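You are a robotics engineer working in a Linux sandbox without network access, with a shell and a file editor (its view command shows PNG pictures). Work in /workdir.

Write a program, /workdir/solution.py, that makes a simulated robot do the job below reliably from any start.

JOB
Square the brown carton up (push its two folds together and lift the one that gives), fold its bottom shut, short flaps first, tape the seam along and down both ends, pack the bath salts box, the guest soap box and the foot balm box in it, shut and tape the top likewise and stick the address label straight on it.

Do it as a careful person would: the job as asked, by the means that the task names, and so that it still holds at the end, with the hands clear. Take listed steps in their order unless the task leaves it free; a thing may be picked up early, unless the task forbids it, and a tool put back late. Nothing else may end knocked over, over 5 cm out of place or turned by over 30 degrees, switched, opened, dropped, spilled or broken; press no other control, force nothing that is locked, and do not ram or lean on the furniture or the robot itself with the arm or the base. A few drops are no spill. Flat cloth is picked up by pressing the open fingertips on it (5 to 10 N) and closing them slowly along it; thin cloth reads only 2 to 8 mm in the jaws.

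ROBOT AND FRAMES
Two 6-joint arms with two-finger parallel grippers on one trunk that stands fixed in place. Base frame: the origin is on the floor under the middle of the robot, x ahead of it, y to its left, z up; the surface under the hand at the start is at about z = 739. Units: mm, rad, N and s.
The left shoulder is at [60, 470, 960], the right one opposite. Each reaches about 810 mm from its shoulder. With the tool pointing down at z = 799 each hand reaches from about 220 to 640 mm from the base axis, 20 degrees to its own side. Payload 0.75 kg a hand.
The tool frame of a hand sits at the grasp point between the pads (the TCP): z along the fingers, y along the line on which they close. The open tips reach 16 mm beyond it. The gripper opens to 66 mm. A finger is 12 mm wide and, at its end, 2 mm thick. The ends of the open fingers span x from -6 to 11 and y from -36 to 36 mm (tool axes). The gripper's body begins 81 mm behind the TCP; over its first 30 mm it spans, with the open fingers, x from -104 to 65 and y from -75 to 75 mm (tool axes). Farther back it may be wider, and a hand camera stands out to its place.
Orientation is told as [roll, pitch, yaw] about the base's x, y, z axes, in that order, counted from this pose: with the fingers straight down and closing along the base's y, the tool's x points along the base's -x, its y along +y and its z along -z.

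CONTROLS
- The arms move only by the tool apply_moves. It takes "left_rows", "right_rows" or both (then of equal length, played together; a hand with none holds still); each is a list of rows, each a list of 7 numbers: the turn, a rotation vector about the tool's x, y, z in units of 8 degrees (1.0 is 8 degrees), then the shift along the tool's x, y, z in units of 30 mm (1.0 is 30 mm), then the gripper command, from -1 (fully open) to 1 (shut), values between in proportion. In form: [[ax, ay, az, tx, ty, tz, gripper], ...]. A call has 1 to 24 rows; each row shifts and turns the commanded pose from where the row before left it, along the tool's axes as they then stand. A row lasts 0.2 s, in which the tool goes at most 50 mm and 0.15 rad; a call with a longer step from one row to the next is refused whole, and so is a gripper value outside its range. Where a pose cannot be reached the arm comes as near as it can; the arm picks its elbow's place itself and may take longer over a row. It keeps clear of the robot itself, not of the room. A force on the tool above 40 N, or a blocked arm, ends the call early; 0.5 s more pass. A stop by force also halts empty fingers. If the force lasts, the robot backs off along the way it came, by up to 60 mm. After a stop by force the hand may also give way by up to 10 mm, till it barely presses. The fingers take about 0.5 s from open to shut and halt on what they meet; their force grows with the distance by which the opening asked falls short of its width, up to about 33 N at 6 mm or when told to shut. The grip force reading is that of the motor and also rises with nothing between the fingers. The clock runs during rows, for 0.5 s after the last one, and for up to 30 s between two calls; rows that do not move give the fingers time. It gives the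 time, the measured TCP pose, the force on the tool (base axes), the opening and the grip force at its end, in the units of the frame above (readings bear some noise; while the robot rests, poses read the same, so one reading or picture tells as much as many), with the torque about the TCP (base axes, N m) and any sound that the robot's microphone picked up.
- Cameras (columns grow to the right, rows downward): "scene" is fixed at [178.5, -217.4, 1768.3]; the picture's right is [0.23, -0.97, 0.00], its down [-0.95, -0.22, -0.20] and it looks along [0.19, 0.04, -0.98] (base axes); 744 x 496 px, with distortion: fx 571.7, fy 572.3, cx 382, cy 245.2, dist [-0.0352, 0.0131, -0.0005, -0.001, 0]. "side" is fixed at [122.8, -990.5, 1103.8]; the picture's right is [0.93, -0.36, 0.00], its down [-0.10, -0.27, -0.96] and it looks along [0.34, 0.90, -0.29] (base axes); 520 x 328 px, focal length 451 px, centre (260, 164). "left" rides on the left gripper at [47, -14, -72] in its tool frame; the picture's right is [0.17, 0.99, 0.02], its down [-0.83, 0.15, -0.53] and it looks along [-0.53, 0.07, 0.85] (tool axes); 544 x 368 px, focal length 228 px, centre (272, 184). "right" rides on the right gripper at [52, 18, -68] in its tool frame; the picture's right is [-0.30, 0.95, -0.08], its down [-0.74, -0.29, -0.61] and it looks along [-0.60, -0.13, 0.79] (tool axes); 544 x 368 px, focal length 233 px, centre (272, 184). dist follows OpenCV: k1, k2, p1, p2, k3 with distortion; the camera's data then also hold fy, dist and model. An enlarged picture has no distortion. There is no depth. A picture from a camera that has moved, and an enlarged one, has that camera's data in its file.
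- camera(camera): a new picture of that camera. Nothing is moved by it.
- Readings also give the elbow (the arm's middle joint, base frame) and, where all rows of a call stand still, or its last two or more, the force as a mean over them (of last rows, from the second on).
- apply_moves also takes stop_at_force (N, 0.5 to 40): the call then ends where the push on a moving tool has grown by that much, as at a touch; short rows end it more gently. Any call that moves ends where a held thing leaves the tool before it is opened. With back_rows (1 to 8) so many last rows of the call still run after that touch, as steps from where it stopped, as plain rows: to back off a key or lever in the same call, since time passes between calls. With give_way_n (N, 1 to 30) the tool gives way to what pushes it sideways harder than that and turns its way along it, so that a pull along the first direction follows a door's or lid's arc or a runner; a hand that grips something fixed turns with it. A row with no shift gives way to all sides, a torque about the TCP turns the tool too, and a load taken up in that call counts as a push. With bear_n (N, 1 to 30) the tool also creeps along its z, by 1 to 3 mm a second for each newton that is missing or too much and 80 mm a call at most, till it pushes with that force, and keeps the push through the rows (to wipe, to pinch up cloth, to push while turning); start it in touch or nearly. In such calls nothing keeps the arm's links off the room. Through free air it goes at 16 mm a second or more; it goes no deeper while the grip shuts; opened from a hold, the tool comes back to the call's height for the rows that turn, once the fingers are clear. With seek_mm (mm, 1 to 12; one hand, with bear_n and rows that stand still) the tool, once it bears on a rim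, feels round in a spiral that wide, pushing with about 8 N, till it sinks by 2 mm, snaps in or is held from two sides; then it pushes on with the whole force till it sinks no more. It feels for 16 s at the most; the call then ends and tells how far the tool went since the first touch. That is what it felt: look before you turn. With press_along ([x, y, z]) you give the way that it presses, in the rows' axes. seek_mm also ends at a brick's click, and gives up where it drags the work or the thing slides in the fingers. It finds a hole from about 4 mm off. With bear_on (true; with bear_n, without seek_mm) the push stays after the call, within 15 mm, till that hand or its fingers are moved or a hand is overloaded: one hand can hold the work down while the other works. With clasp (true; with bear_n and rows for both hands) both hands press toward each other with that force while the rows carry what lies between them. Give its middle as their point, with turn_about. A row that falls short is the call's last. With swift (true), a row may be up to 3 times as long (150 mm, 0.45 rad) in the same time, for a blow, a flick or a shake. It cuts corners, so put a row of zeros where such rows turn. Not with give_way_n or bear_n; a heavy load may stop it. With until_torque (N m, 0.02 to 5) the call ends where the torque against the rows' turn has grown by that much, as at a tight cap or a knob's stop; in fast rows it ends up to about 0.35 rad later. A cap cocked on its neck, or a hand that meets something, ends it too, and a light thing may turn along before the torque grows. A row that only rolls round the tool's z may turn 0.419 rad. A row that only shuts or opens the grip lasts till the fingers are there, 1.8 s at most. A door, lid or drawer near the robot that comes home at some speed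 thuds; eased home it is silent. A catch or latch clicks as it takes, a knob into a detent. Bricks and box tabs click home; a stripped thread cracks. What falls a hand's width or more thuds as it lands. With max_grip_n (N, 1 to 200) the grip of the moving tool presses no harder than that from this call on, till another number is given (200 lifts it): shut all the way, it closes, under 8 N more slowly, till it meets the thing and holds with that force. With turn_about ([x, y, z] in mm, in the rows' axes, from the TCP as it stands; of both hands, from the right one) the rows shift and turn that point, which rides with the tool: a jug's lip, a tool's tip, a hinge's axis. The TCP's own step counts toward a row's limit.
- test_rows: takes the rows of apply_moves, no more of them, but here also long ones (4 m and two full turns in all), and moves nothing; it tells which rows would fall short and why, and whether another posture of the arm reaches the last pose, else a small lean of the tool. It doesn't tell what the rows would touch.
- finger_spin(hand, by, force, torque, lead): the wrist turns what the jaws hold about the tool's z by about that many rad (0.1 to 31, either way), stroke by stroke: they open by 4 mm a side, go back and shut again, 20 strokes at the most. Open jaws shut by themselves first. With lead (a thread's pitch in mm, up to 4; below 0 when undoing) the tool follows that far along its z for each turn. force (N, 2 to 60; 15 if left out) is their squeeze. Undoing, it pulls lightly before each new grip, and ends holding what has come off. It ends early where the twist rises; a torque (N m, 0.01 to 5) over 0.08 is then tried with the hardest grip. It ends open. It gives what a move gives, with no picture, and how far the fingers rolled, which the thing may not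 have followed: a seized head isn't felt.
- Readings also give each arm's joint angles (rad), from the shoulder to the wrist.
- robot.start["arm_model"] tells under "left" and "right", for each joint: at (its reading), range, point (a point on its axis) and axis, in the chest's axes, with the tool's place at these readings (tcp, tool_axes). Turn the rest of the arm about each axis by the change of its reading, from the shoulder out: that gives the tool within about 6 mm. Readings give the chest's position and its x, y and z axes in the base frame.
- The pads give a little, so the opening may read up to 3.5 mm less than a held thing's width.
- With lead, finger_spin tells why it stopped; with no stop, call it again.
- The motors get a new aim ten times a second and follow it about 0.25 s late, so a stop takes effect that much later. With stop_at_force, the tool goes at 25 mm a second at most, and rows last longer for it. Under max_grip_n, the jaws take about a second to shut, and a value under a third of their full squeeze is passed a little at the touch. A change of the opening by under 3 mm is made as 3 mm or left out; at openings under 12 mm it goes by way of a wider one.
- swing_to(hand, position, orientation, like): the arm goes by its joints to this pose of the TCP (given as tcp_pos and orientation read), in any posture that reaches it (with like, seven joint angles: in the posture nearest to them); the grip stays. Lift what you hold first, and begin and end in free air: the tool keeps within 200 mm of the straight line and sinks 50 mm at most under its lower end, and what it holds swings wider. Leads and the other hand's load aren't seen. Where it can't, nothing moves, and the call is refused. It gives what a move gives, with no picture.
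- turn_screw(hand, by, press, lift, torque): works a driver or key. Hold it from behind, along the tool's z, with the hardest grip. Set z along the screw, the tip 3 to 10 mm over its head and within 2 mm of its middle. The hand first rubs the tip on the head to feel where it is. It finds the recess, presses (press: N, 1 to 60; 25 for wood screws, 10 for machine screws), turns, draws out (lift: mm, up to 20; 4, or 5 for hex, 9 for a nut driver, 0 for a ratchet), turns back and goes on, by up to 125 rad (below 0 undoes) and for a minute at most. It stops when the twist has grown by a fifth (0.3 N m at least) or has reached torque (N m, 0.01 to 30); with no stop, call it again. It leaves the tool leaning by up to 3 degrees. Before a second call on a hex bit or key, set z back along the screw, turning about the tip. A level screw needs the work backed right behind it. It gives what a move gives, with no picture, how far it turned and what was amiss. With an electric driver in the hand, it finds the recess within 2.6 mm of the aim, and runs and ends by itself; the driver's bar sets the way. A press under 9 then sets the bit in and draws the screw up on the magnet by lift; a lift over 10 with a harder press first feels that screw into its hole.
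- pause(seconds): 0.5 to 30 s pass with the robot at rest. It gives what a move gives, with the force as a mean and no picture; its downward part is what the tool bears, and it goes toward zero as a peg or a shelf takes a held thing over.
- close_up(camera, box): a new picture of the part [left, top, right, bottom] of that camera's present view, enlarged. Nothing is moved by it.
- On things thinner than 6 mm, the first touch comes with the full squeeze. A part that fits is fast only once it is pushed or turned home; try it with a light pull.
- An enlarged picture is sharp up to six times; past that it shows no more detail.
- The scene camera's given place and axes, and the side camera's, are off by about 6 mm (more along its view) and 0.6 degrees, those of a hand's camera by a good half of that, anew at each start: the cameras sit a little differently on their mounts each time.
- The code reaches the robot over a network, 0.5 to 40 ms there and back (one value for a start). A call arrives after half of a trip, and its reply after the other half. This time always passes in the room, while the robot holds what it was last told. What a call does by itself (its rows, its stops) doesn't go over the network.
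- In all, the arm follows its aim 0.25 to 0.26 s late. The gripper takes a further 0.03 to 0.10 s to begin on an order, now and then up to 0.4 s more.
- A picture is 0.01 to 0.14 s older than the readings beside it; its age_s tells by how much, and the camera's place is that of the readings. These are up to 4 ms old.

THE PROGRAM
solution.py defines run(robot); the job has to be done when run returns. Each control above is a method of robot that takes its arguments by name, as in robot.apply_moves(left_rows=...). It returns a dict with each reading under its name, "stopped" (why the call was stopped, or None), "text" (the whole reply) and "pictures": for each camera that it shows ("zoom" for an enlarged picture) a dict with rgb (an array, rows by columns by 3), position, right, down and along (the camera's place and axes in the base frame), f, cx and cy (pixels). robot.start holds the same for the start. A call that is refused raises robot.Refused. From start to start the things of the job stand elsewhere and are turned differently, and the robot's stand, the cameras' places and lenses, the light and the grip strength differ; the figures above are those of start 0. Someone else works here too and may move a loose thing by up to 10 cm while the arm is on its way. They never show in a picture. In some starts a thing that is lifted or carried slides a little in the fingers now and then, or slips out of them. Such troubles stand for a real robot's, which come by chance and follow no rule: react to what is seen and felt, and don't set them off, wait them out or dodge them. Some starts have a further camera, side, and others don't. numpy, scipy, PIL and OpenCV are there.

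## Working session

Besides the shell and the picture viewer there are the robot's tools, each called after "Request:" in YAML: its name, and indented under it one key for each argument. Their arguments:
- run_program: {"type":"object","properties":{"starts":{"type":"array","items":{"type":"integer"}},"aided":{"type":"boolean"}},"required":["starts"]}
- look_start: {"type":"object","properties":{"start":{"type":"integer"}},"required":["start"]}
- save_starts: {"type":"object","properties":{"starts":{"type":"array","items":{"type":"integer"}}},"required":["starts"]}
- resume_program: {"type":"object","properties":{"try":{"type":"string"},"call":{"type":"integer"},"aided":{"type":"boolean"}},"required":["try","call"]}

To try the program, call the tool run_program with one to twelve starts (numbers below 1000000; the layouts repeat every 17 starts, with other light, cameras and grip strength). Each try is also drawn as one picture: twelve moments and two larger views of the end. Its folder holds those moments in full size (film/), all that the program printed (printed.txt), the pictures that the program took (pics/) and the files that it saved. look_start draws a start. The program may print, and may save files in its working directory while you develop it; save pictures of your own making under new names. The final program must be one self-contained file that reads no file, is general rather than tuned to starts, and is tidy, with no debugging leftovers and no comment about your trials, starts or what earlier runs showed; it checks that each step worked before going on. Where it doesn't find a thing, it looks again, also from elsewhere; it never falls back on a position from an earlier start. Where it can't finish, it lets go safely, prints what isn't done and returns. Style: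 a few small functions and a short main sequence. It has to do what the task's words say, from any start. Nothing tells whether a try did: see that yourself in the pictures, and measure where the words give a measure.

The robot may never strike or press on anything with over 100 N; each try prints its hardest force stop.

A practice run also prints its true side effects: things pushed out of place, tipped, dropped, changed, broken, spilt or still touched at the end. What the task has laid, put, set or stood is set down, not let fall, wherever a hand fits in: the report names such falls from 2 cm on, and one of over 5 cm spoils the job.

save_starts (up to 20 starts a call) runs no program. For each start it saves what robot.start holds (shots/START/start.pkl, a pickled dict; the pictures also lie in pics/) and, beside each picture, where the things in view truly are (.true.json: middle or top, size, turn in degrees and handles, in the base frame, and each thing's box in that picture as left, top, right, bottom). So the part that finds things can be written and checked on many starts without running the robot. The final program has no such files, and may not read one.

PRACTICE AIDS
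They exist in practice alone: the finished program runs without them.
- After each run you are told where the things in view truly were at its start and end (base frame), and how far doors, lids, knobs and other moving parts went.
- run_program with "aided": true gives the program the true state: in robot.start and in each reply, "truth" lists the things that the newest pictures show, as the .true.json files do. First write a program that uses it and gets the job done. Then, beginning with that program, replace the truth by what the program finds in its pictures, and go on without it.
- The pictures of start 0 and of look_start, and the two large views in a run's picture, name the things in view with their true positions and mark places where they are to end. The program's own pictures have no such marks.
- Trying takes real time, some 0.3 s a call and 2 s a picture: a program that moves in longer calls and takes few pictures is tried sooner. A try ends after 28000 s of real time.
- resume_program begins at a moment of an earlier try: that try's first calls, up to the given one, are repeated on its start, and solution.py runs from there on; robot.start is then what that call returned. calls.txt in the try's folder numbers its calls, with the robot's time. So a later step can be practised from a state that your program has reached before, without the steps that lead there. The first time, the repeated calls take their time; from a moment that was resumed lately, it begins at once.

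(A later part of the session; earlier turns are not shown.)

```bash
cd /workdir && wc -l src/*.py && cat src/m_main.py
```

```text
   187 src/a1_geom.py
    49 src/a2_solids.py
   199 src/b_arms.py
   179 src/c1_sight.py
    39 src/c2_carton.py
   169 src/c3_find.py
    67 src/d_calibrate.py
   136 src/e_cell.py
    93 src/f_boxes.py
   291 src/g_square.py
   223 src/h_flaps.py
   248 src/i_tape.py
   111 src/j_flip.py
    70 src/k_pack.py
   102 src/l_label.py
    32 src/m_main.py
  2195 total


# ---------------------------------------------------------------- the job

@persistent
def shut_and_tape(cell):
    fold_long_flaps(cell)
    tape_seam(cell)
    if not is_taped(cell):
        raise Mishap("the tape does not cover the seam and both ends")


def seal(cell):
    """Fold the upper flaps shut, the short ones first, and tape the seam."""
    fold_short_flaps(cell)
    shut_and_tape(cell)


def run(robot):
    cell = Cell(robot)
    steps = [(survey, "finding the things"), (square_up, "squaring the carton up"), (seal, "shutting and taping the bottom"),
             (turn_over, "turning the carton over"), (pack, "packing the boxes"), (seal, "shutting and taping the top"),
             (stick_label, "sticking the label on"), (return_gun, "putting the tape gun back")]
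    try:
        while steps:
            steps[0][0](cell)
            cell.park()
            del steps[0]
    except (Failed, robot.Refused) as reason:
        with contextlib.suppress(Failed, robot.Refused):
            let_go(cell)
        print(f"Stopped because {reason}. Not done: {', '.join(what for _, what in steps)}.")
```

```bash
cd /workdir && cat src/k_pack.py src/f_boxes.py
```

```text
# ---------------------------------------------------------------- packing

# For each box: its place along and across the carton, the height of what it comes to stand on,
# and how far ahead of its middle and how deep it is gripped. The ends stay free for the short flaps.
STOWAGE = {"bath salts": (-20, 11, 7, 22, 20), "guest soap": (41, 25, 7, 10, 12), "foot balm": (-12, 24, 44, 10, 15)}
PACKING_TILT = 25


def packing_grasp(name, box):
    middle, R, half = box
    return tips_at(middle + R @ [STOWAGE[name][3], 0, half[2] - STOWAGE[name][4]], leaning(R[:, 0], PACKING_TILT))


def turned_away(box):
    """The same box with its x pointing away from the right shoulder."""
    return box[0], box[1] @ about_z(180 * (box[1][:, 0] @ outward("right", box[0]) < 0)), box[2]


def packing_margins(cell, name, box):
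    grasp = packing_grasp(name, turned_away(box))
    yield 580 - stretch("right", shifted(grasp, 110 * Z))
    yield from cell.margins("right", [shifted(grasp, 110 * Z), grasp], cell.obstacles(name))


def stowing_path(carton, name, half):
    """The right hand's way down between the flaps with a box, leaning toward the middle."""
    along, across, floor = STOWAGE[name][:3]
    grasp, axes = packing_grasp(name, (*ORIGIN, half)), carton.axes @ about_y(-along / 5) @ about_z(90)
    return [carried(grasp, ORIGIN, (carton.at(along, y, z + half[2] - HALF_HEIGHT[0] - CARD / 2), axes))
            for y, z in ((0, 205), (across / 2, 160), (across, 115), (across, floor + 11))]


def is_packed(cell, name):
    cell.solids["carton"] = keep_in_place(cell).blocks()
    return (np.abs(cell.carton.axes.T @ (cell.see_box(name)[0] - cell.carton.middle))[:2] < [LONG / 2, WIDE / 2]).all()


@persistent
def pack_box(cell, name):
    """Put a box in with the right hand; the left one first brings it within its reach."""
    if is_packed(cell, name):
        return
    spots = [(x, y, bearing(outward("right", np.array([x, y, 0]))) + askew + end) for askew in (0, 15, -15)
             for x, y in sorted(itertools.product(range(260, 520, 20), range(-40, 180, 20)), key=lambda s: np.hypot(s[0] - 345, s[1] - 90))
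             for end in (0, 180)]
    for enough in 5, 0, -5:
        if min(packing_margins(cell, name, cell.solids[name][0])) > enough:
            break
        move_box(cell, name, spots, [], lambda spot: packing_margins(cell, name, spot))
        cell.park("left")
        cell.see_box(name)
    box, _ = pick_box(cell, "right", name, lambda box: [packing_grasp(name, turned_away(box))] * 2)
    path = stowing_path(cell.carton, name, box[2])
    cell.reach(right=path, height=990)
    cell.settle(right=path[0])
    cell.trace = lambda i: [cell.carton.axes.T @ (p - cell.carton.middle) + 52.4 * Z for p in (cell.tips("right"), np.array(cell.truth[name + " box"]["centre"]))] + [cell.truth[name + " box"].get("tilt"), cell.truth[name + " box"]["n"], cell.now["right_force"]]  # DEV
    cell.move(right=[cell.leading("right", pose) for pose in path[1:]], speed=70)
    cell.jaws(right=min(cell.width("right") + 9, 66))
    cell.move(right=path[::-1], speed=100)
    if not is_packed(cell, name):
        raise Mishap(f"the {name} box is not in the carton")


def pack(cell):
    for name in STOWAGE:
        pack_box(cell, name)
        cell.solids[name] = []
    cell.solids["carton"] = []


# ---------------------------------------------------------------- moving the boxes

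BOX_GRIP = 8


def box_grasp(box, tilt, roll, side):
    """Fingers across a box, leaning along it by tilt. If they also lean sideways, they draw it out till they are upright."""
    middle, R, half = box
    tips, axes = middle + (half[2] - 20) * Z, leaning(R[:, 0], tilt, roll)
    return [tips_at(tips, turn(R[:, 0], side) @ axes), tips_at(tips - 60 * sin(side) * R[:, 1], axes)]


def carried(pose, old, new):
    """Where a pose gets to that rides along with a thing."""
    R = new[1] @ old[1].T
    return new[0] + R @ (pose[0] - old[0]), R @ pose[1]


def grasps(box):
    return [box_grasp(box, tilt, roll, side) for side in (0, 10, -10, 18, -18) for tilt in (0, 15, -15, 30, -30) for roll in (0, 180)]


def pick_box(cell, hand, name, plan):
    """Lift a box. plan(box) gives the hand's path, from the grasp and the pose to lift from on; the box as last seen and that path are returned."""
    for again in range(6):
        before, box = cell.solids[name], cell.see_box(name)
        grasp = plan(box)[0]
        cell.reach(**{hand: [shifted(grasp, 70 * Z), grasp], hand + "_width": 66}, height=980)
        box = refind_box(cell.eyes.look(hand), name, box, cell.table) or (again and norm(box[0] - before[0][0]) < 2 and box)
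        if box:
            path = plan(box)
            if norm(rotvec(path[0][1].T @ grasp[1])) > 20:
                cell.reach(**{hand: [shifted(path[0], 70 * Z), path[0]]}, height=900)
            cell.arrive(**{hand: shifted(path[0], 32 * Z)})
            cell.arrive(**{hand: path[0]}, speed=80)
            cell.jaws(force=BOX_GRIP, rest=5, **{hand: 0})
            cell.solids[name] = []
            cell.move(**{hand: [shifted(cell.leading(hand, path[1]), h * Z) for h in (0, 0, 0, 110)]})
            if cell.width(hand) > 1.5 * box[2][1]:
                return box, path
            cell.solids[name] = [box]
            cell.jaws(**{hand: 66})
        cell.park(hand)
    raise Failed(f"the {name} box could not be picked up")


def lower_box(cell, hand, pose):
    """Set a held box down where the hand has this pose, and let go."""
    cell.arrive(**{hand: shifted(pose, 14 * Z)}, within=3)
    for _ in range(3):
        height = cell.pose(hand)[0][2]
        cell.shift(**{hand: -min(height - pose[0][2] + 5, 16) * Z}, speed=40)
        if cell.pose(hand)[0][2] < pose[0][2] + 1 or height - cell.pose(hand)[0][2] < 1:
            break
    cell.jaws(**{hand: 66})


@persistent
def move_box(cell, name, spots, keep_clear, also=lambda spot: ()):
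    """Carry a box with the left hand to the best of some places (x, y, yaw)."""
    others, chosen = cell.obstacles(name), {}

    def plan(box):
        def place_margins(spot):
            yield min(map(cell.on_table, corners([spot])))
            yield gap([spot], others + keep_clear) - 15
            yield from also(spot)
            yield from cell.margins("left", [shifted(carried(grasp[1], drawn, spot), h * Z) for h in (110, 0)], others)

        grasp = best(grasps(box), lambda g: cell.margins("left", [shifted(g[0], 70 * Z), g[0], shifted(g[1], 110 * Z)], others), 7, f"grasp the {name} box")
        drawn = shifted(box, tips_of(grasp[1]) - tips_of(grasp[0]))
        chosen["spot"] = best(((np.array([x, y, box[0][2]]), about_z(yaw), box[2]) for x, y, yaw in spots),
                              place_margins, 12, f"put the {name} box")
        return grasp + [carried(grasp[1], drawn, chosen["spot"])]

    cell.park("right")
    place = pick_box(cell, "left", name, plan)[1][2]
    cell.reach([shifted(place, 110 * Z), place], height=900)
    lower_box(cell, "left", place)
    cell.shift(90 * Z)
    cell.solids[name] = [chosen["spot"]]


def clear_boxes(cell, needed):
    """Set aside the boxes that stand where room is needed."""
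    spots = sorted(itertools.product(range(260, 600, 20), range(120, 460, 20), range(0, 360, 45)),
                   key=lambda s: np.hypot(s[0] - 380, s[1] - 250))
    for name in sorted(filter(cell.solids.get, BOXES), key=lambda name: -cell.solids[name][0][0][1]):
        for _ in range(3):
            if gap(cell.solids[name], needed) < 15:
                move_box(cell, name, spots, needed)
```

```bash
cd /workdir && cat src/b_arms.py src/e_cell.py
```

```text
# ---------------------------------------------------------------- moving

DOWN = np.diag([-1.0, 1, -1])
STIFFNESS = np.array([43, 265, 227, 60, 37, 10.4])


class Arms:
    """Moves the two hands and keeps the books on what they were last told."""

    def __init__(self, robot):
        self.robot, self.now, self.sounds = robot, robot.start, []
        self.grip, self.push = {h: -1.0 for h in HANDS}, {h: 0 * Z for h in HANDS}
        self.offsets = {h: np.zeros(6) for h in HANDS}
        self.aim, self.sent, self.rising, self.unsure = {}, {}, {}, set()
        self.take_stock(*HANDS)

    def call(self, control, **arguments):
        reply = getattr(self.robot, control)(**arguments)
        if "left_tcp_pos" in reply:
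            self.now = reply
        self.sounds += re.findall(r"rip|snap|thud", " ".join(re.findall(r"heard.*", reply["text"])))
        return reply

    def take_stock(self, *hands):
        for hand in hands:
            self.aim[hand], self.rising[hand] = self.pose(hand), 0
            self.sent[hand] = self.as_read(hand, [self.aim[hand]])[0]
        self.unsure.update(hands)

    def reading(self, hand):
        R = Rotation.from_euler("xyz", self.now[hand + "_orientation"]).as_matrix()
        return np.array(self.now[hand + "_tcp_pos"]), R @ DOWN

    def joints(self, hand):
        q = np.degrees(self.now[hand + "_joint angles"])[[0, 1, 3, 4, 5, 6]]
        return q * ([-1, 1, 1, -1, 1, -1] if hand == "left" else 1) + self.offsets[hand]

    def pose(self, hand):
        return nudged(hand, self.reading(hand), self.joints(hand) - self.offsets[hand], self.offsets[hand])

    def tips(self, hand):
        return tips_of(self.pose(hand))

    def width(self, hand):
        return self.now[hand + "_grip_width"]

    def as_read(self, hand, way):
        """What the arm has to be told in order to go truly through these poses."""
        joints, told = [self.joints(hand)], []
        for pose in [self.aim[hand]] + way:
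            joints.append(joints[-1] if (q := nearest(hand, pose, joints[-1])) is None else q)
        for pose, before, q in zip(way, joints[1:], joints[2:]):
            self.rising[hand] = np.clip(self.rising[hand] + (before - q) / 0.15, 0, 1)
            lead = friction_lead(hand, q, self.rising[hand], self.push[hand][2]) + force_lead(hand, q, self.push[hand])
            told.append(nudged(hand, pose, q, lead - self.offsets[hand]))
        return told

    def play(self, ways, **options):
        """Send lists of poses, a row for each. Tells whether all of them were run."""
        count = max(map(len, ways.values()))
        told = {h: [self.sent[h]] + self.as_read(h, w + w[-1:] * (count - len(w))) for h, w in ways.items()}
        parts = [max(row_count(w[i], w[i + 1], 49, 8.5) for w in told.values()) for i in range(count)]
        told = {h: w[:1] + [between(a, b, (k + 1) / n) for a, b, n in zip(w, w[1:], parts) for k in range(n)]
                for h, w in told.items()}
        for i in range(0, sum(parts), 24):
            rows = {h + "_rows": [np.r_[rotvec(a[1].T @ b[1]) / 8, a[1].T @ (b[0] - a[0]) / 30, self.grip[h]].tolist()
                                  for a, b in zip(w[i:i + 24], w[i + 1:])] for h, w in told.items()}
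            reply = self.call("apply_moves", **rows, **options)
            short = re.search(r"(left|right) hand out of reach.*?row (\d+)", reply["text"])
            self.sent.update({h: w[i + int(short[2]) if short else min(i + 24, sum(parts))] for h, w in told.items()})
            if reply["stopped"] or short:
                self.aim.update({h: self.pose(h) for h in ways})
                self.take_stock(*(HANDS if reply["stopped"] else [short[1]]))
                if (lost := re.search(r"(left|right) hand.{0,20} left the tool", reply["text"])) and self.grip[lost[1]] == 1:
                    raise Mishap("a thing slipped out of the fingers")
                return False
        self.aim.update({h: w[-1] for h, w in ways.items()})
        if "bear_n" in options:
            self.take_stock(*ways)
        return True

    def move(self, left=None, right=None, speed=150, rest=0, **options):
        """Take one hand or both in straight lines through a pose or a list of poses."""
        paths = as_paths(left, right)
        ways = {h: [self.aim[h]] for h in paths}
        for i in range(max(map(len, paths.values()))):
            legs = {h: (ways[h][-1], p[min(i, len(p) - 1)]) for h, p in paths.items()}
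            n = max(row_count(a, b, speed / 5, min(8, speed / 15)) for a, b in legs.values())
            for h, (a, b) in legs.items():
                ways[h] += [between(a, b, k / n) for k in range(1, n + 1)]
        return self.play({h: w[1:] + w[-1:] * rest for h, w in ways.items()}, **options)

    def shift(self, left=None, right=None, **options):
        return self.move(**{h: shifted(self.aim[h], by) for h, by in zip(HANDS, (left, right))
                            if by is not None}, **options)

    def settle(self, left=None, right=None, within=2.0, pressing=np.zeros(3), tries=4, **options):
        """Aim past what the soft joints leave undone till the hands are as wanted, but for the way they press."""
        goals = {h: p[0] for h, p in as_paths(left, right).items()}
        for _ in range(tries):
            lags = {h: (np.eye(3) - np.outer(pressing, pressing)) @ (p - self.pose(h)[0]) for h, (p, _) in goals.items()}
            fixes = {h: (self.aim[h][0] + lag * min(1, 25 / norm(lag)), goals[h][1] @ self.pose(h)[1].T @ self.aim[h][1])
                     for h, lag in lags.items() if norm(lag) > within}
            if not fixes or not self.move(**fixes, **options):
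                break

    def arrive(self, left=None, right=None, within=2.0, **options):
        """Move, and settle on the last poses."""
        if not self.move(left, right, **options):
            raise Mishap("an arm was stopped on its way")
        self.settle(**{h: path[-1] for h, path in as_paths(left, right).items()}, within=within)

    def leading(self, hand, pose):
        """A pose plus the lead by which the aim now runs ahead of the hand."""
        p, R = self.pose(hand)
        return pose[0] + self.aim[hand][0] - p, self.aim[hand][1] @ R.T @ pose[1]

    def track(self, left=None, right=None, speed=100):
        """Follow paths under load, pose by pose, making up for what the joints give."""
        paths = as_paths(left, right)
        return all(self.move(**{h: self.leading(h, pose) for h, pose in zip(paths, poses)}, speed=speed)
                   for poses in zip(*paths.values()))

    def bear(self, hand, force):
        """Press straight down where the hand touches, or with 0 stop doing so."""
        before = self.push[hand]
        for share in 0.5, 1:
            self.push[hand] = before + share * (-force * Z - before)
            self.play({hand: [self.aim[hand]] * 2})

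    def jaws(self, rest=3, force=200, **widths):
        self.grip.update({h: 1 - w / 33 for h, w in widths.items()})
        return self.play({h: [self.aim[h]] * (1 + rest) for h in widths}, max_grip_n=force)

    def reach(self, left=None, right=None, height=1060, **widths):
        """Go through free air to where paths begin, in postures that suit the whole paths."""
        self.grip.update({h[:-6]: 1 - w / 33 for h, w in widths.items()})
        goals = {h: best_posture(h, path) for h, path in as_paths(left, right).items()}
        if min(room for _, room in goals.values()) < 0:
            raise Failed("a place is out of reach")
        if not any(self.play({h: swing(h, self.joints(h), q, height, 0.5 if self.push[h].any() else 1) + [forward(h, q)] * 2
                               for h, (q, _) in goals.items()}) for _ in range(3)):
            raise Mishap("an arm was stopped on its way")
        for hand in self.unsure & set(goals):
            p, R = self.sent[hand]
            with contextlib.suppress(self.robot.Refused):
                self.call("swing_to", hand=hand, position=p.tolist(), like=list(self.now[hand + "_joint angles"]),
                          orientation=Rotation.from_matrix(R @ DOWN).as_euler("xyz").tolist())
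                self.unsure.remove(hand)


def friction_lead(hand, q, rising, load):
    """Degrees by which the joints' aims have to run ahead, by what they bear and the way that each last turned."""
    elbow = 60 * cos(q[1]) + 300 * sin(q[1])
    levers = elbow + 300 * sin(q[1] + q[2]) + (forward(hand, q)[0] - SHOULDER[hand]) @ heading(q[0]) / 2
    strain = np.array([1, (levers + elbow) / 1000, (levers - 1.5 * elbow) / 450, 1, 1, 1])
    return (strain * ([0.12, -0.35, 0.05, 0.1, 0.12, 0.1] - rising * [0.24, 1.65, 0.7, 0.2, 0.4, 0.2])
            - load * rising * [0, 0.1, 0, 0, 0, 0])


def force_lead(hand, q, force):
    """Degrees by which the soft joints' aims have to run ahead for the hand to exert a force."""
    levers = np.array([forward(hand, q + e)[0] - forward(hand, q - e)[0] for e in np.eye(6) / 2]) if force.any() else np.zeros((6, 3))
    return np.degrees(np.degrees(levers) @ force / 1000 / STIFFNESS)


def swing(hand, q, goal, height, pace):
    """Poses that lead up, across and down from one posture to another, turning the wrist while high."""
    way, ends = [q], [forward(hand, q)[0], forward(hand, goal)[0]]
    high = [SHOULDER[hand] + outward(hand, p) * np.clip(norm((p - SHOULDER[hand])[:2]), 330, 500)
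            + Z * (max(height, p[2]) - SHOULDER[hand][2]) for p in ends]
    for point, wrist in (high[0], q[3:]), (high[1], goal[3:]), (ends[1], goal[3:]):
        p, w = forward(hand, q)[0], q[3:].copy()
        steps = np.linspace(0, 1, int(max(norm(point - p) / 10, np.abs(wrist - w).sum() / 3)) + 2)[1:]
        steerable = np.cumsum((np.abs(w[1] + steps * (wrist[1] - w[1])) > 20) + 0.001)
        for t, twist in zip(steps, steerable / steerable[-1]):
            q = place_with_wrist(hand, np.r_[q[:3], w + [twist, t, t] * (wrist - w)], p + t * (point - p))
            way.append(q)
    return thinned(hand, way + [goal], pace)


def as_paths(left, right):
    return {h: [p] if isinstance(p, tuple) else list(p) for h, p in zip(HANDS, (left, right)) if p is not None}


def thinned(hand, way, pace):
    """As few poses of a fine joint path as a row's limits allow."""
    kept = way[:1]
    for q, ahead in zip(way, way[1:]):
        if row_count(forward(hand, kept[-1]), forward(hand, ahead), 46 * pace, 8 * pace) > 1 or np.abs(ahead - kept[-1]).max() > 14 * pace:
            kept.append(q)
    return [forward(hand, q) for q in kept[1:] + way[-1:]]


def row_count(a, b, step, angle):
    return int(max(norm(b[0] - a[0]) / step, norm(rotvec(a[1].T @ b[1])) / angle)) + 1



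# ---------------------------------------------------------------- the robot at its table

LOOKOUTS = ("left", 400), ("left", 150), ("right", -200), ("right", -470), ("right", -700)


def best(options, margins, enough, what):
    """The first option whose margins (mm or degrees) are all enough, else the one with the widest."""
    widest, choice = -np.inf, None
    for option in options:
        least = np.inf
        for margin in margins(option):
            least = min(least, margin)
            if least <= widest:
                break
        if least > widest:
            widest, choice = least, option
        if widest >= enough:
            break
    if widest < -5:
        raise Failed(f"there is no room to {what}")
    return choice


class Cell(Arms):
    """The arms, their eyes and what has been seen."""

    def __init__(self, robot):
        super().__init__(robot)
        self.eyes, self.table, self.edges = Eyes(self), TABLE, None
        self.flat = self.carton = self.gun = self.gun_home = self.gun_hold = self.label = self.workplace = None
        self.solids = {"trunk": TRUNK}

    def obstacles(self, *but):
        return [b for name, blocks in self.solids.items() if name not in but for b in blocks]

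    def on_table(self, point):
        return min(inward @ point - distance for inward, distance in self.edges)

    def margins(self, hand, path, obstacles, width=66):
        """The room that a hand has on a path: in its joints, to the obstacles and over the table."""
        yield best_posture(hand, path)[1] + 5
        for pose in path:
            blocks = hand_blocks(hand, pose, width)
            yield min(gap(blocks, obstacles), min(c[2] - np.abs(R[2]) @ h for c, R, h in blocks[8:]) - self.table + 5)

    def park(self, *hands):
        if goals := {h: PARK[h] for h in hands or HANDS if norm(self.aim[h][0] - PARK[h][0]) > 1}:
            self.reach(**goals)

    def seek(self, what, finder, near, radius):
        """Look for a thing; failing that, again with the free arms out of the way, then with their cameras."""
        found, free = finder(self.eyes.around(near, radius)), [hand for hand in HANDS if not self.push[hand].any()]
        if found is None and free:
            self.park(*free)
            found = finder(self.eyes.around(near, radius + 120))
        for hand, y in sorted(LOOKOUTS, key=lambda lookout: abs(lookout[1] - near[1])):
            if found is None and hand in free:
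                self.reach(**{hand: tips_at([np.clip(near[0] - 130, 300, 420), y, 1040], DOWN)})
                found = finder(self.eyes.look(hand))
                self.park(hand)
        if found is None:
            raise Failed(f"the {what} is not to be seen")
        return found

    def see_box(self, name):
        near, radius = (self.solids[name][0][0], 200) if self.solids.get(name) else (np.array([450, 110, self.table]), 340)
        self.solids[name] = [self.seek(name + " box", lambda v: find_box(v, name, self.table), near, radius)]
        return self.solids[name][0]

    def see_gun(self):
        near, radius = (self.gun[0], 260) if self.solids.get("gun") else (np.array([520, -520, self.table]), 360)
        self.gun = self.seek("tape gun", lambda v: find_gun(v, self.table), near, radius)
        self.solids["gun"] = gun_blocks(self.gun)

    def holds(self, hand):
        return self.grip[hand] == 1 and self.width(hand) > 1

    def holds_gun(self):
        return self.holds("right") and self.solids.get("gun") == []

    def see_label(self, near, radius):
        self.label = self.seek("address label", lambda v: find_label(v, self.table + 75), near, radius)
        self.solids["feeder"] = [block(*self.label, [-33, -60, -75], [85, 60, 0]), label_block(self.label)]


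def survey(cell):
    """Calibrate arms and cameras on the flat carton, then find everything else."""
    cameras = {h: (R.T @ (eye - p), R.T @ axes) for h in HANDS
               for (p, R), (eye, axes) in [(cell.pose(h), View(cell.robot.start["pictures"][h], 1).pose)]}
    cell.park()
    whole = cell.eyes.look()
    flat = cell.seek("flat carton", lambda v: find_flat(v, TABLE), np.array([450, -230, TABLE]), 380)
    middle = lying(*flat[:2], TABLE, flat[2]).middle
    views = [cell.eyes.around(middle, 250)]
    for hand in HANDS:
        for q in viewpoints(hand, cameras[hand], middle, cell.joints(hand)):
            cell.reach(**{hand: forward(hand, q)}, height=980)
            views.append(cell.eyes.look(hand))
        cell.park(hand)
    cell.flat, cell.table = calibrate(cell, cell.eyes, views, flat)
    whole.pose = corrected(whole, cell.eyes.mount["scene"], None)
    cell.edges, cell.solids["leaflet"] = find_table(whole, cell.table), find_leaflet(whole, cell.table)
    cell.see_gun()
    cell.gun_home = cell.gun
    cell.see_label(np.array([560, 120, cell.table]), 300)
    for name in BOXES:
        cell.see_box(name)


def let_go(cell):
    """Set down what the hands hold and take them out of the way."""
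    cell.bear("left", 0)
    if cell.holds_gun():
        put_gun(cell, cell.gun)
    cell.push["right"] = 0 * Z
    for hand in filter(cell.holds, HANDS):
        cell.shift(**{hand: (cell.table + 10 - cell.tips(hand)[2]) * Z}, stop_at_force=12)
    cell.jaws(left=66, right=66)
    cell.shift(70 * Z, 70 * Z)
    cell.park()


def persistent(step):
    """Makes a step, which has to begin with a look at its things, start anew after a mishap."""
    def repeated(cell, *arguments):
        for _ in range(4):
            try:
                return step(cell, *arguments)
            except Mishap:
                cell.say("MISHAP", step.__name__, traceback.format_exc().split("\n")[-2], re.findall(r", in (\w+)", traceback.format_exc())[1:])  # DEV
                let_go(cell)
        return step(cell, *arguments)

    return repeated
```

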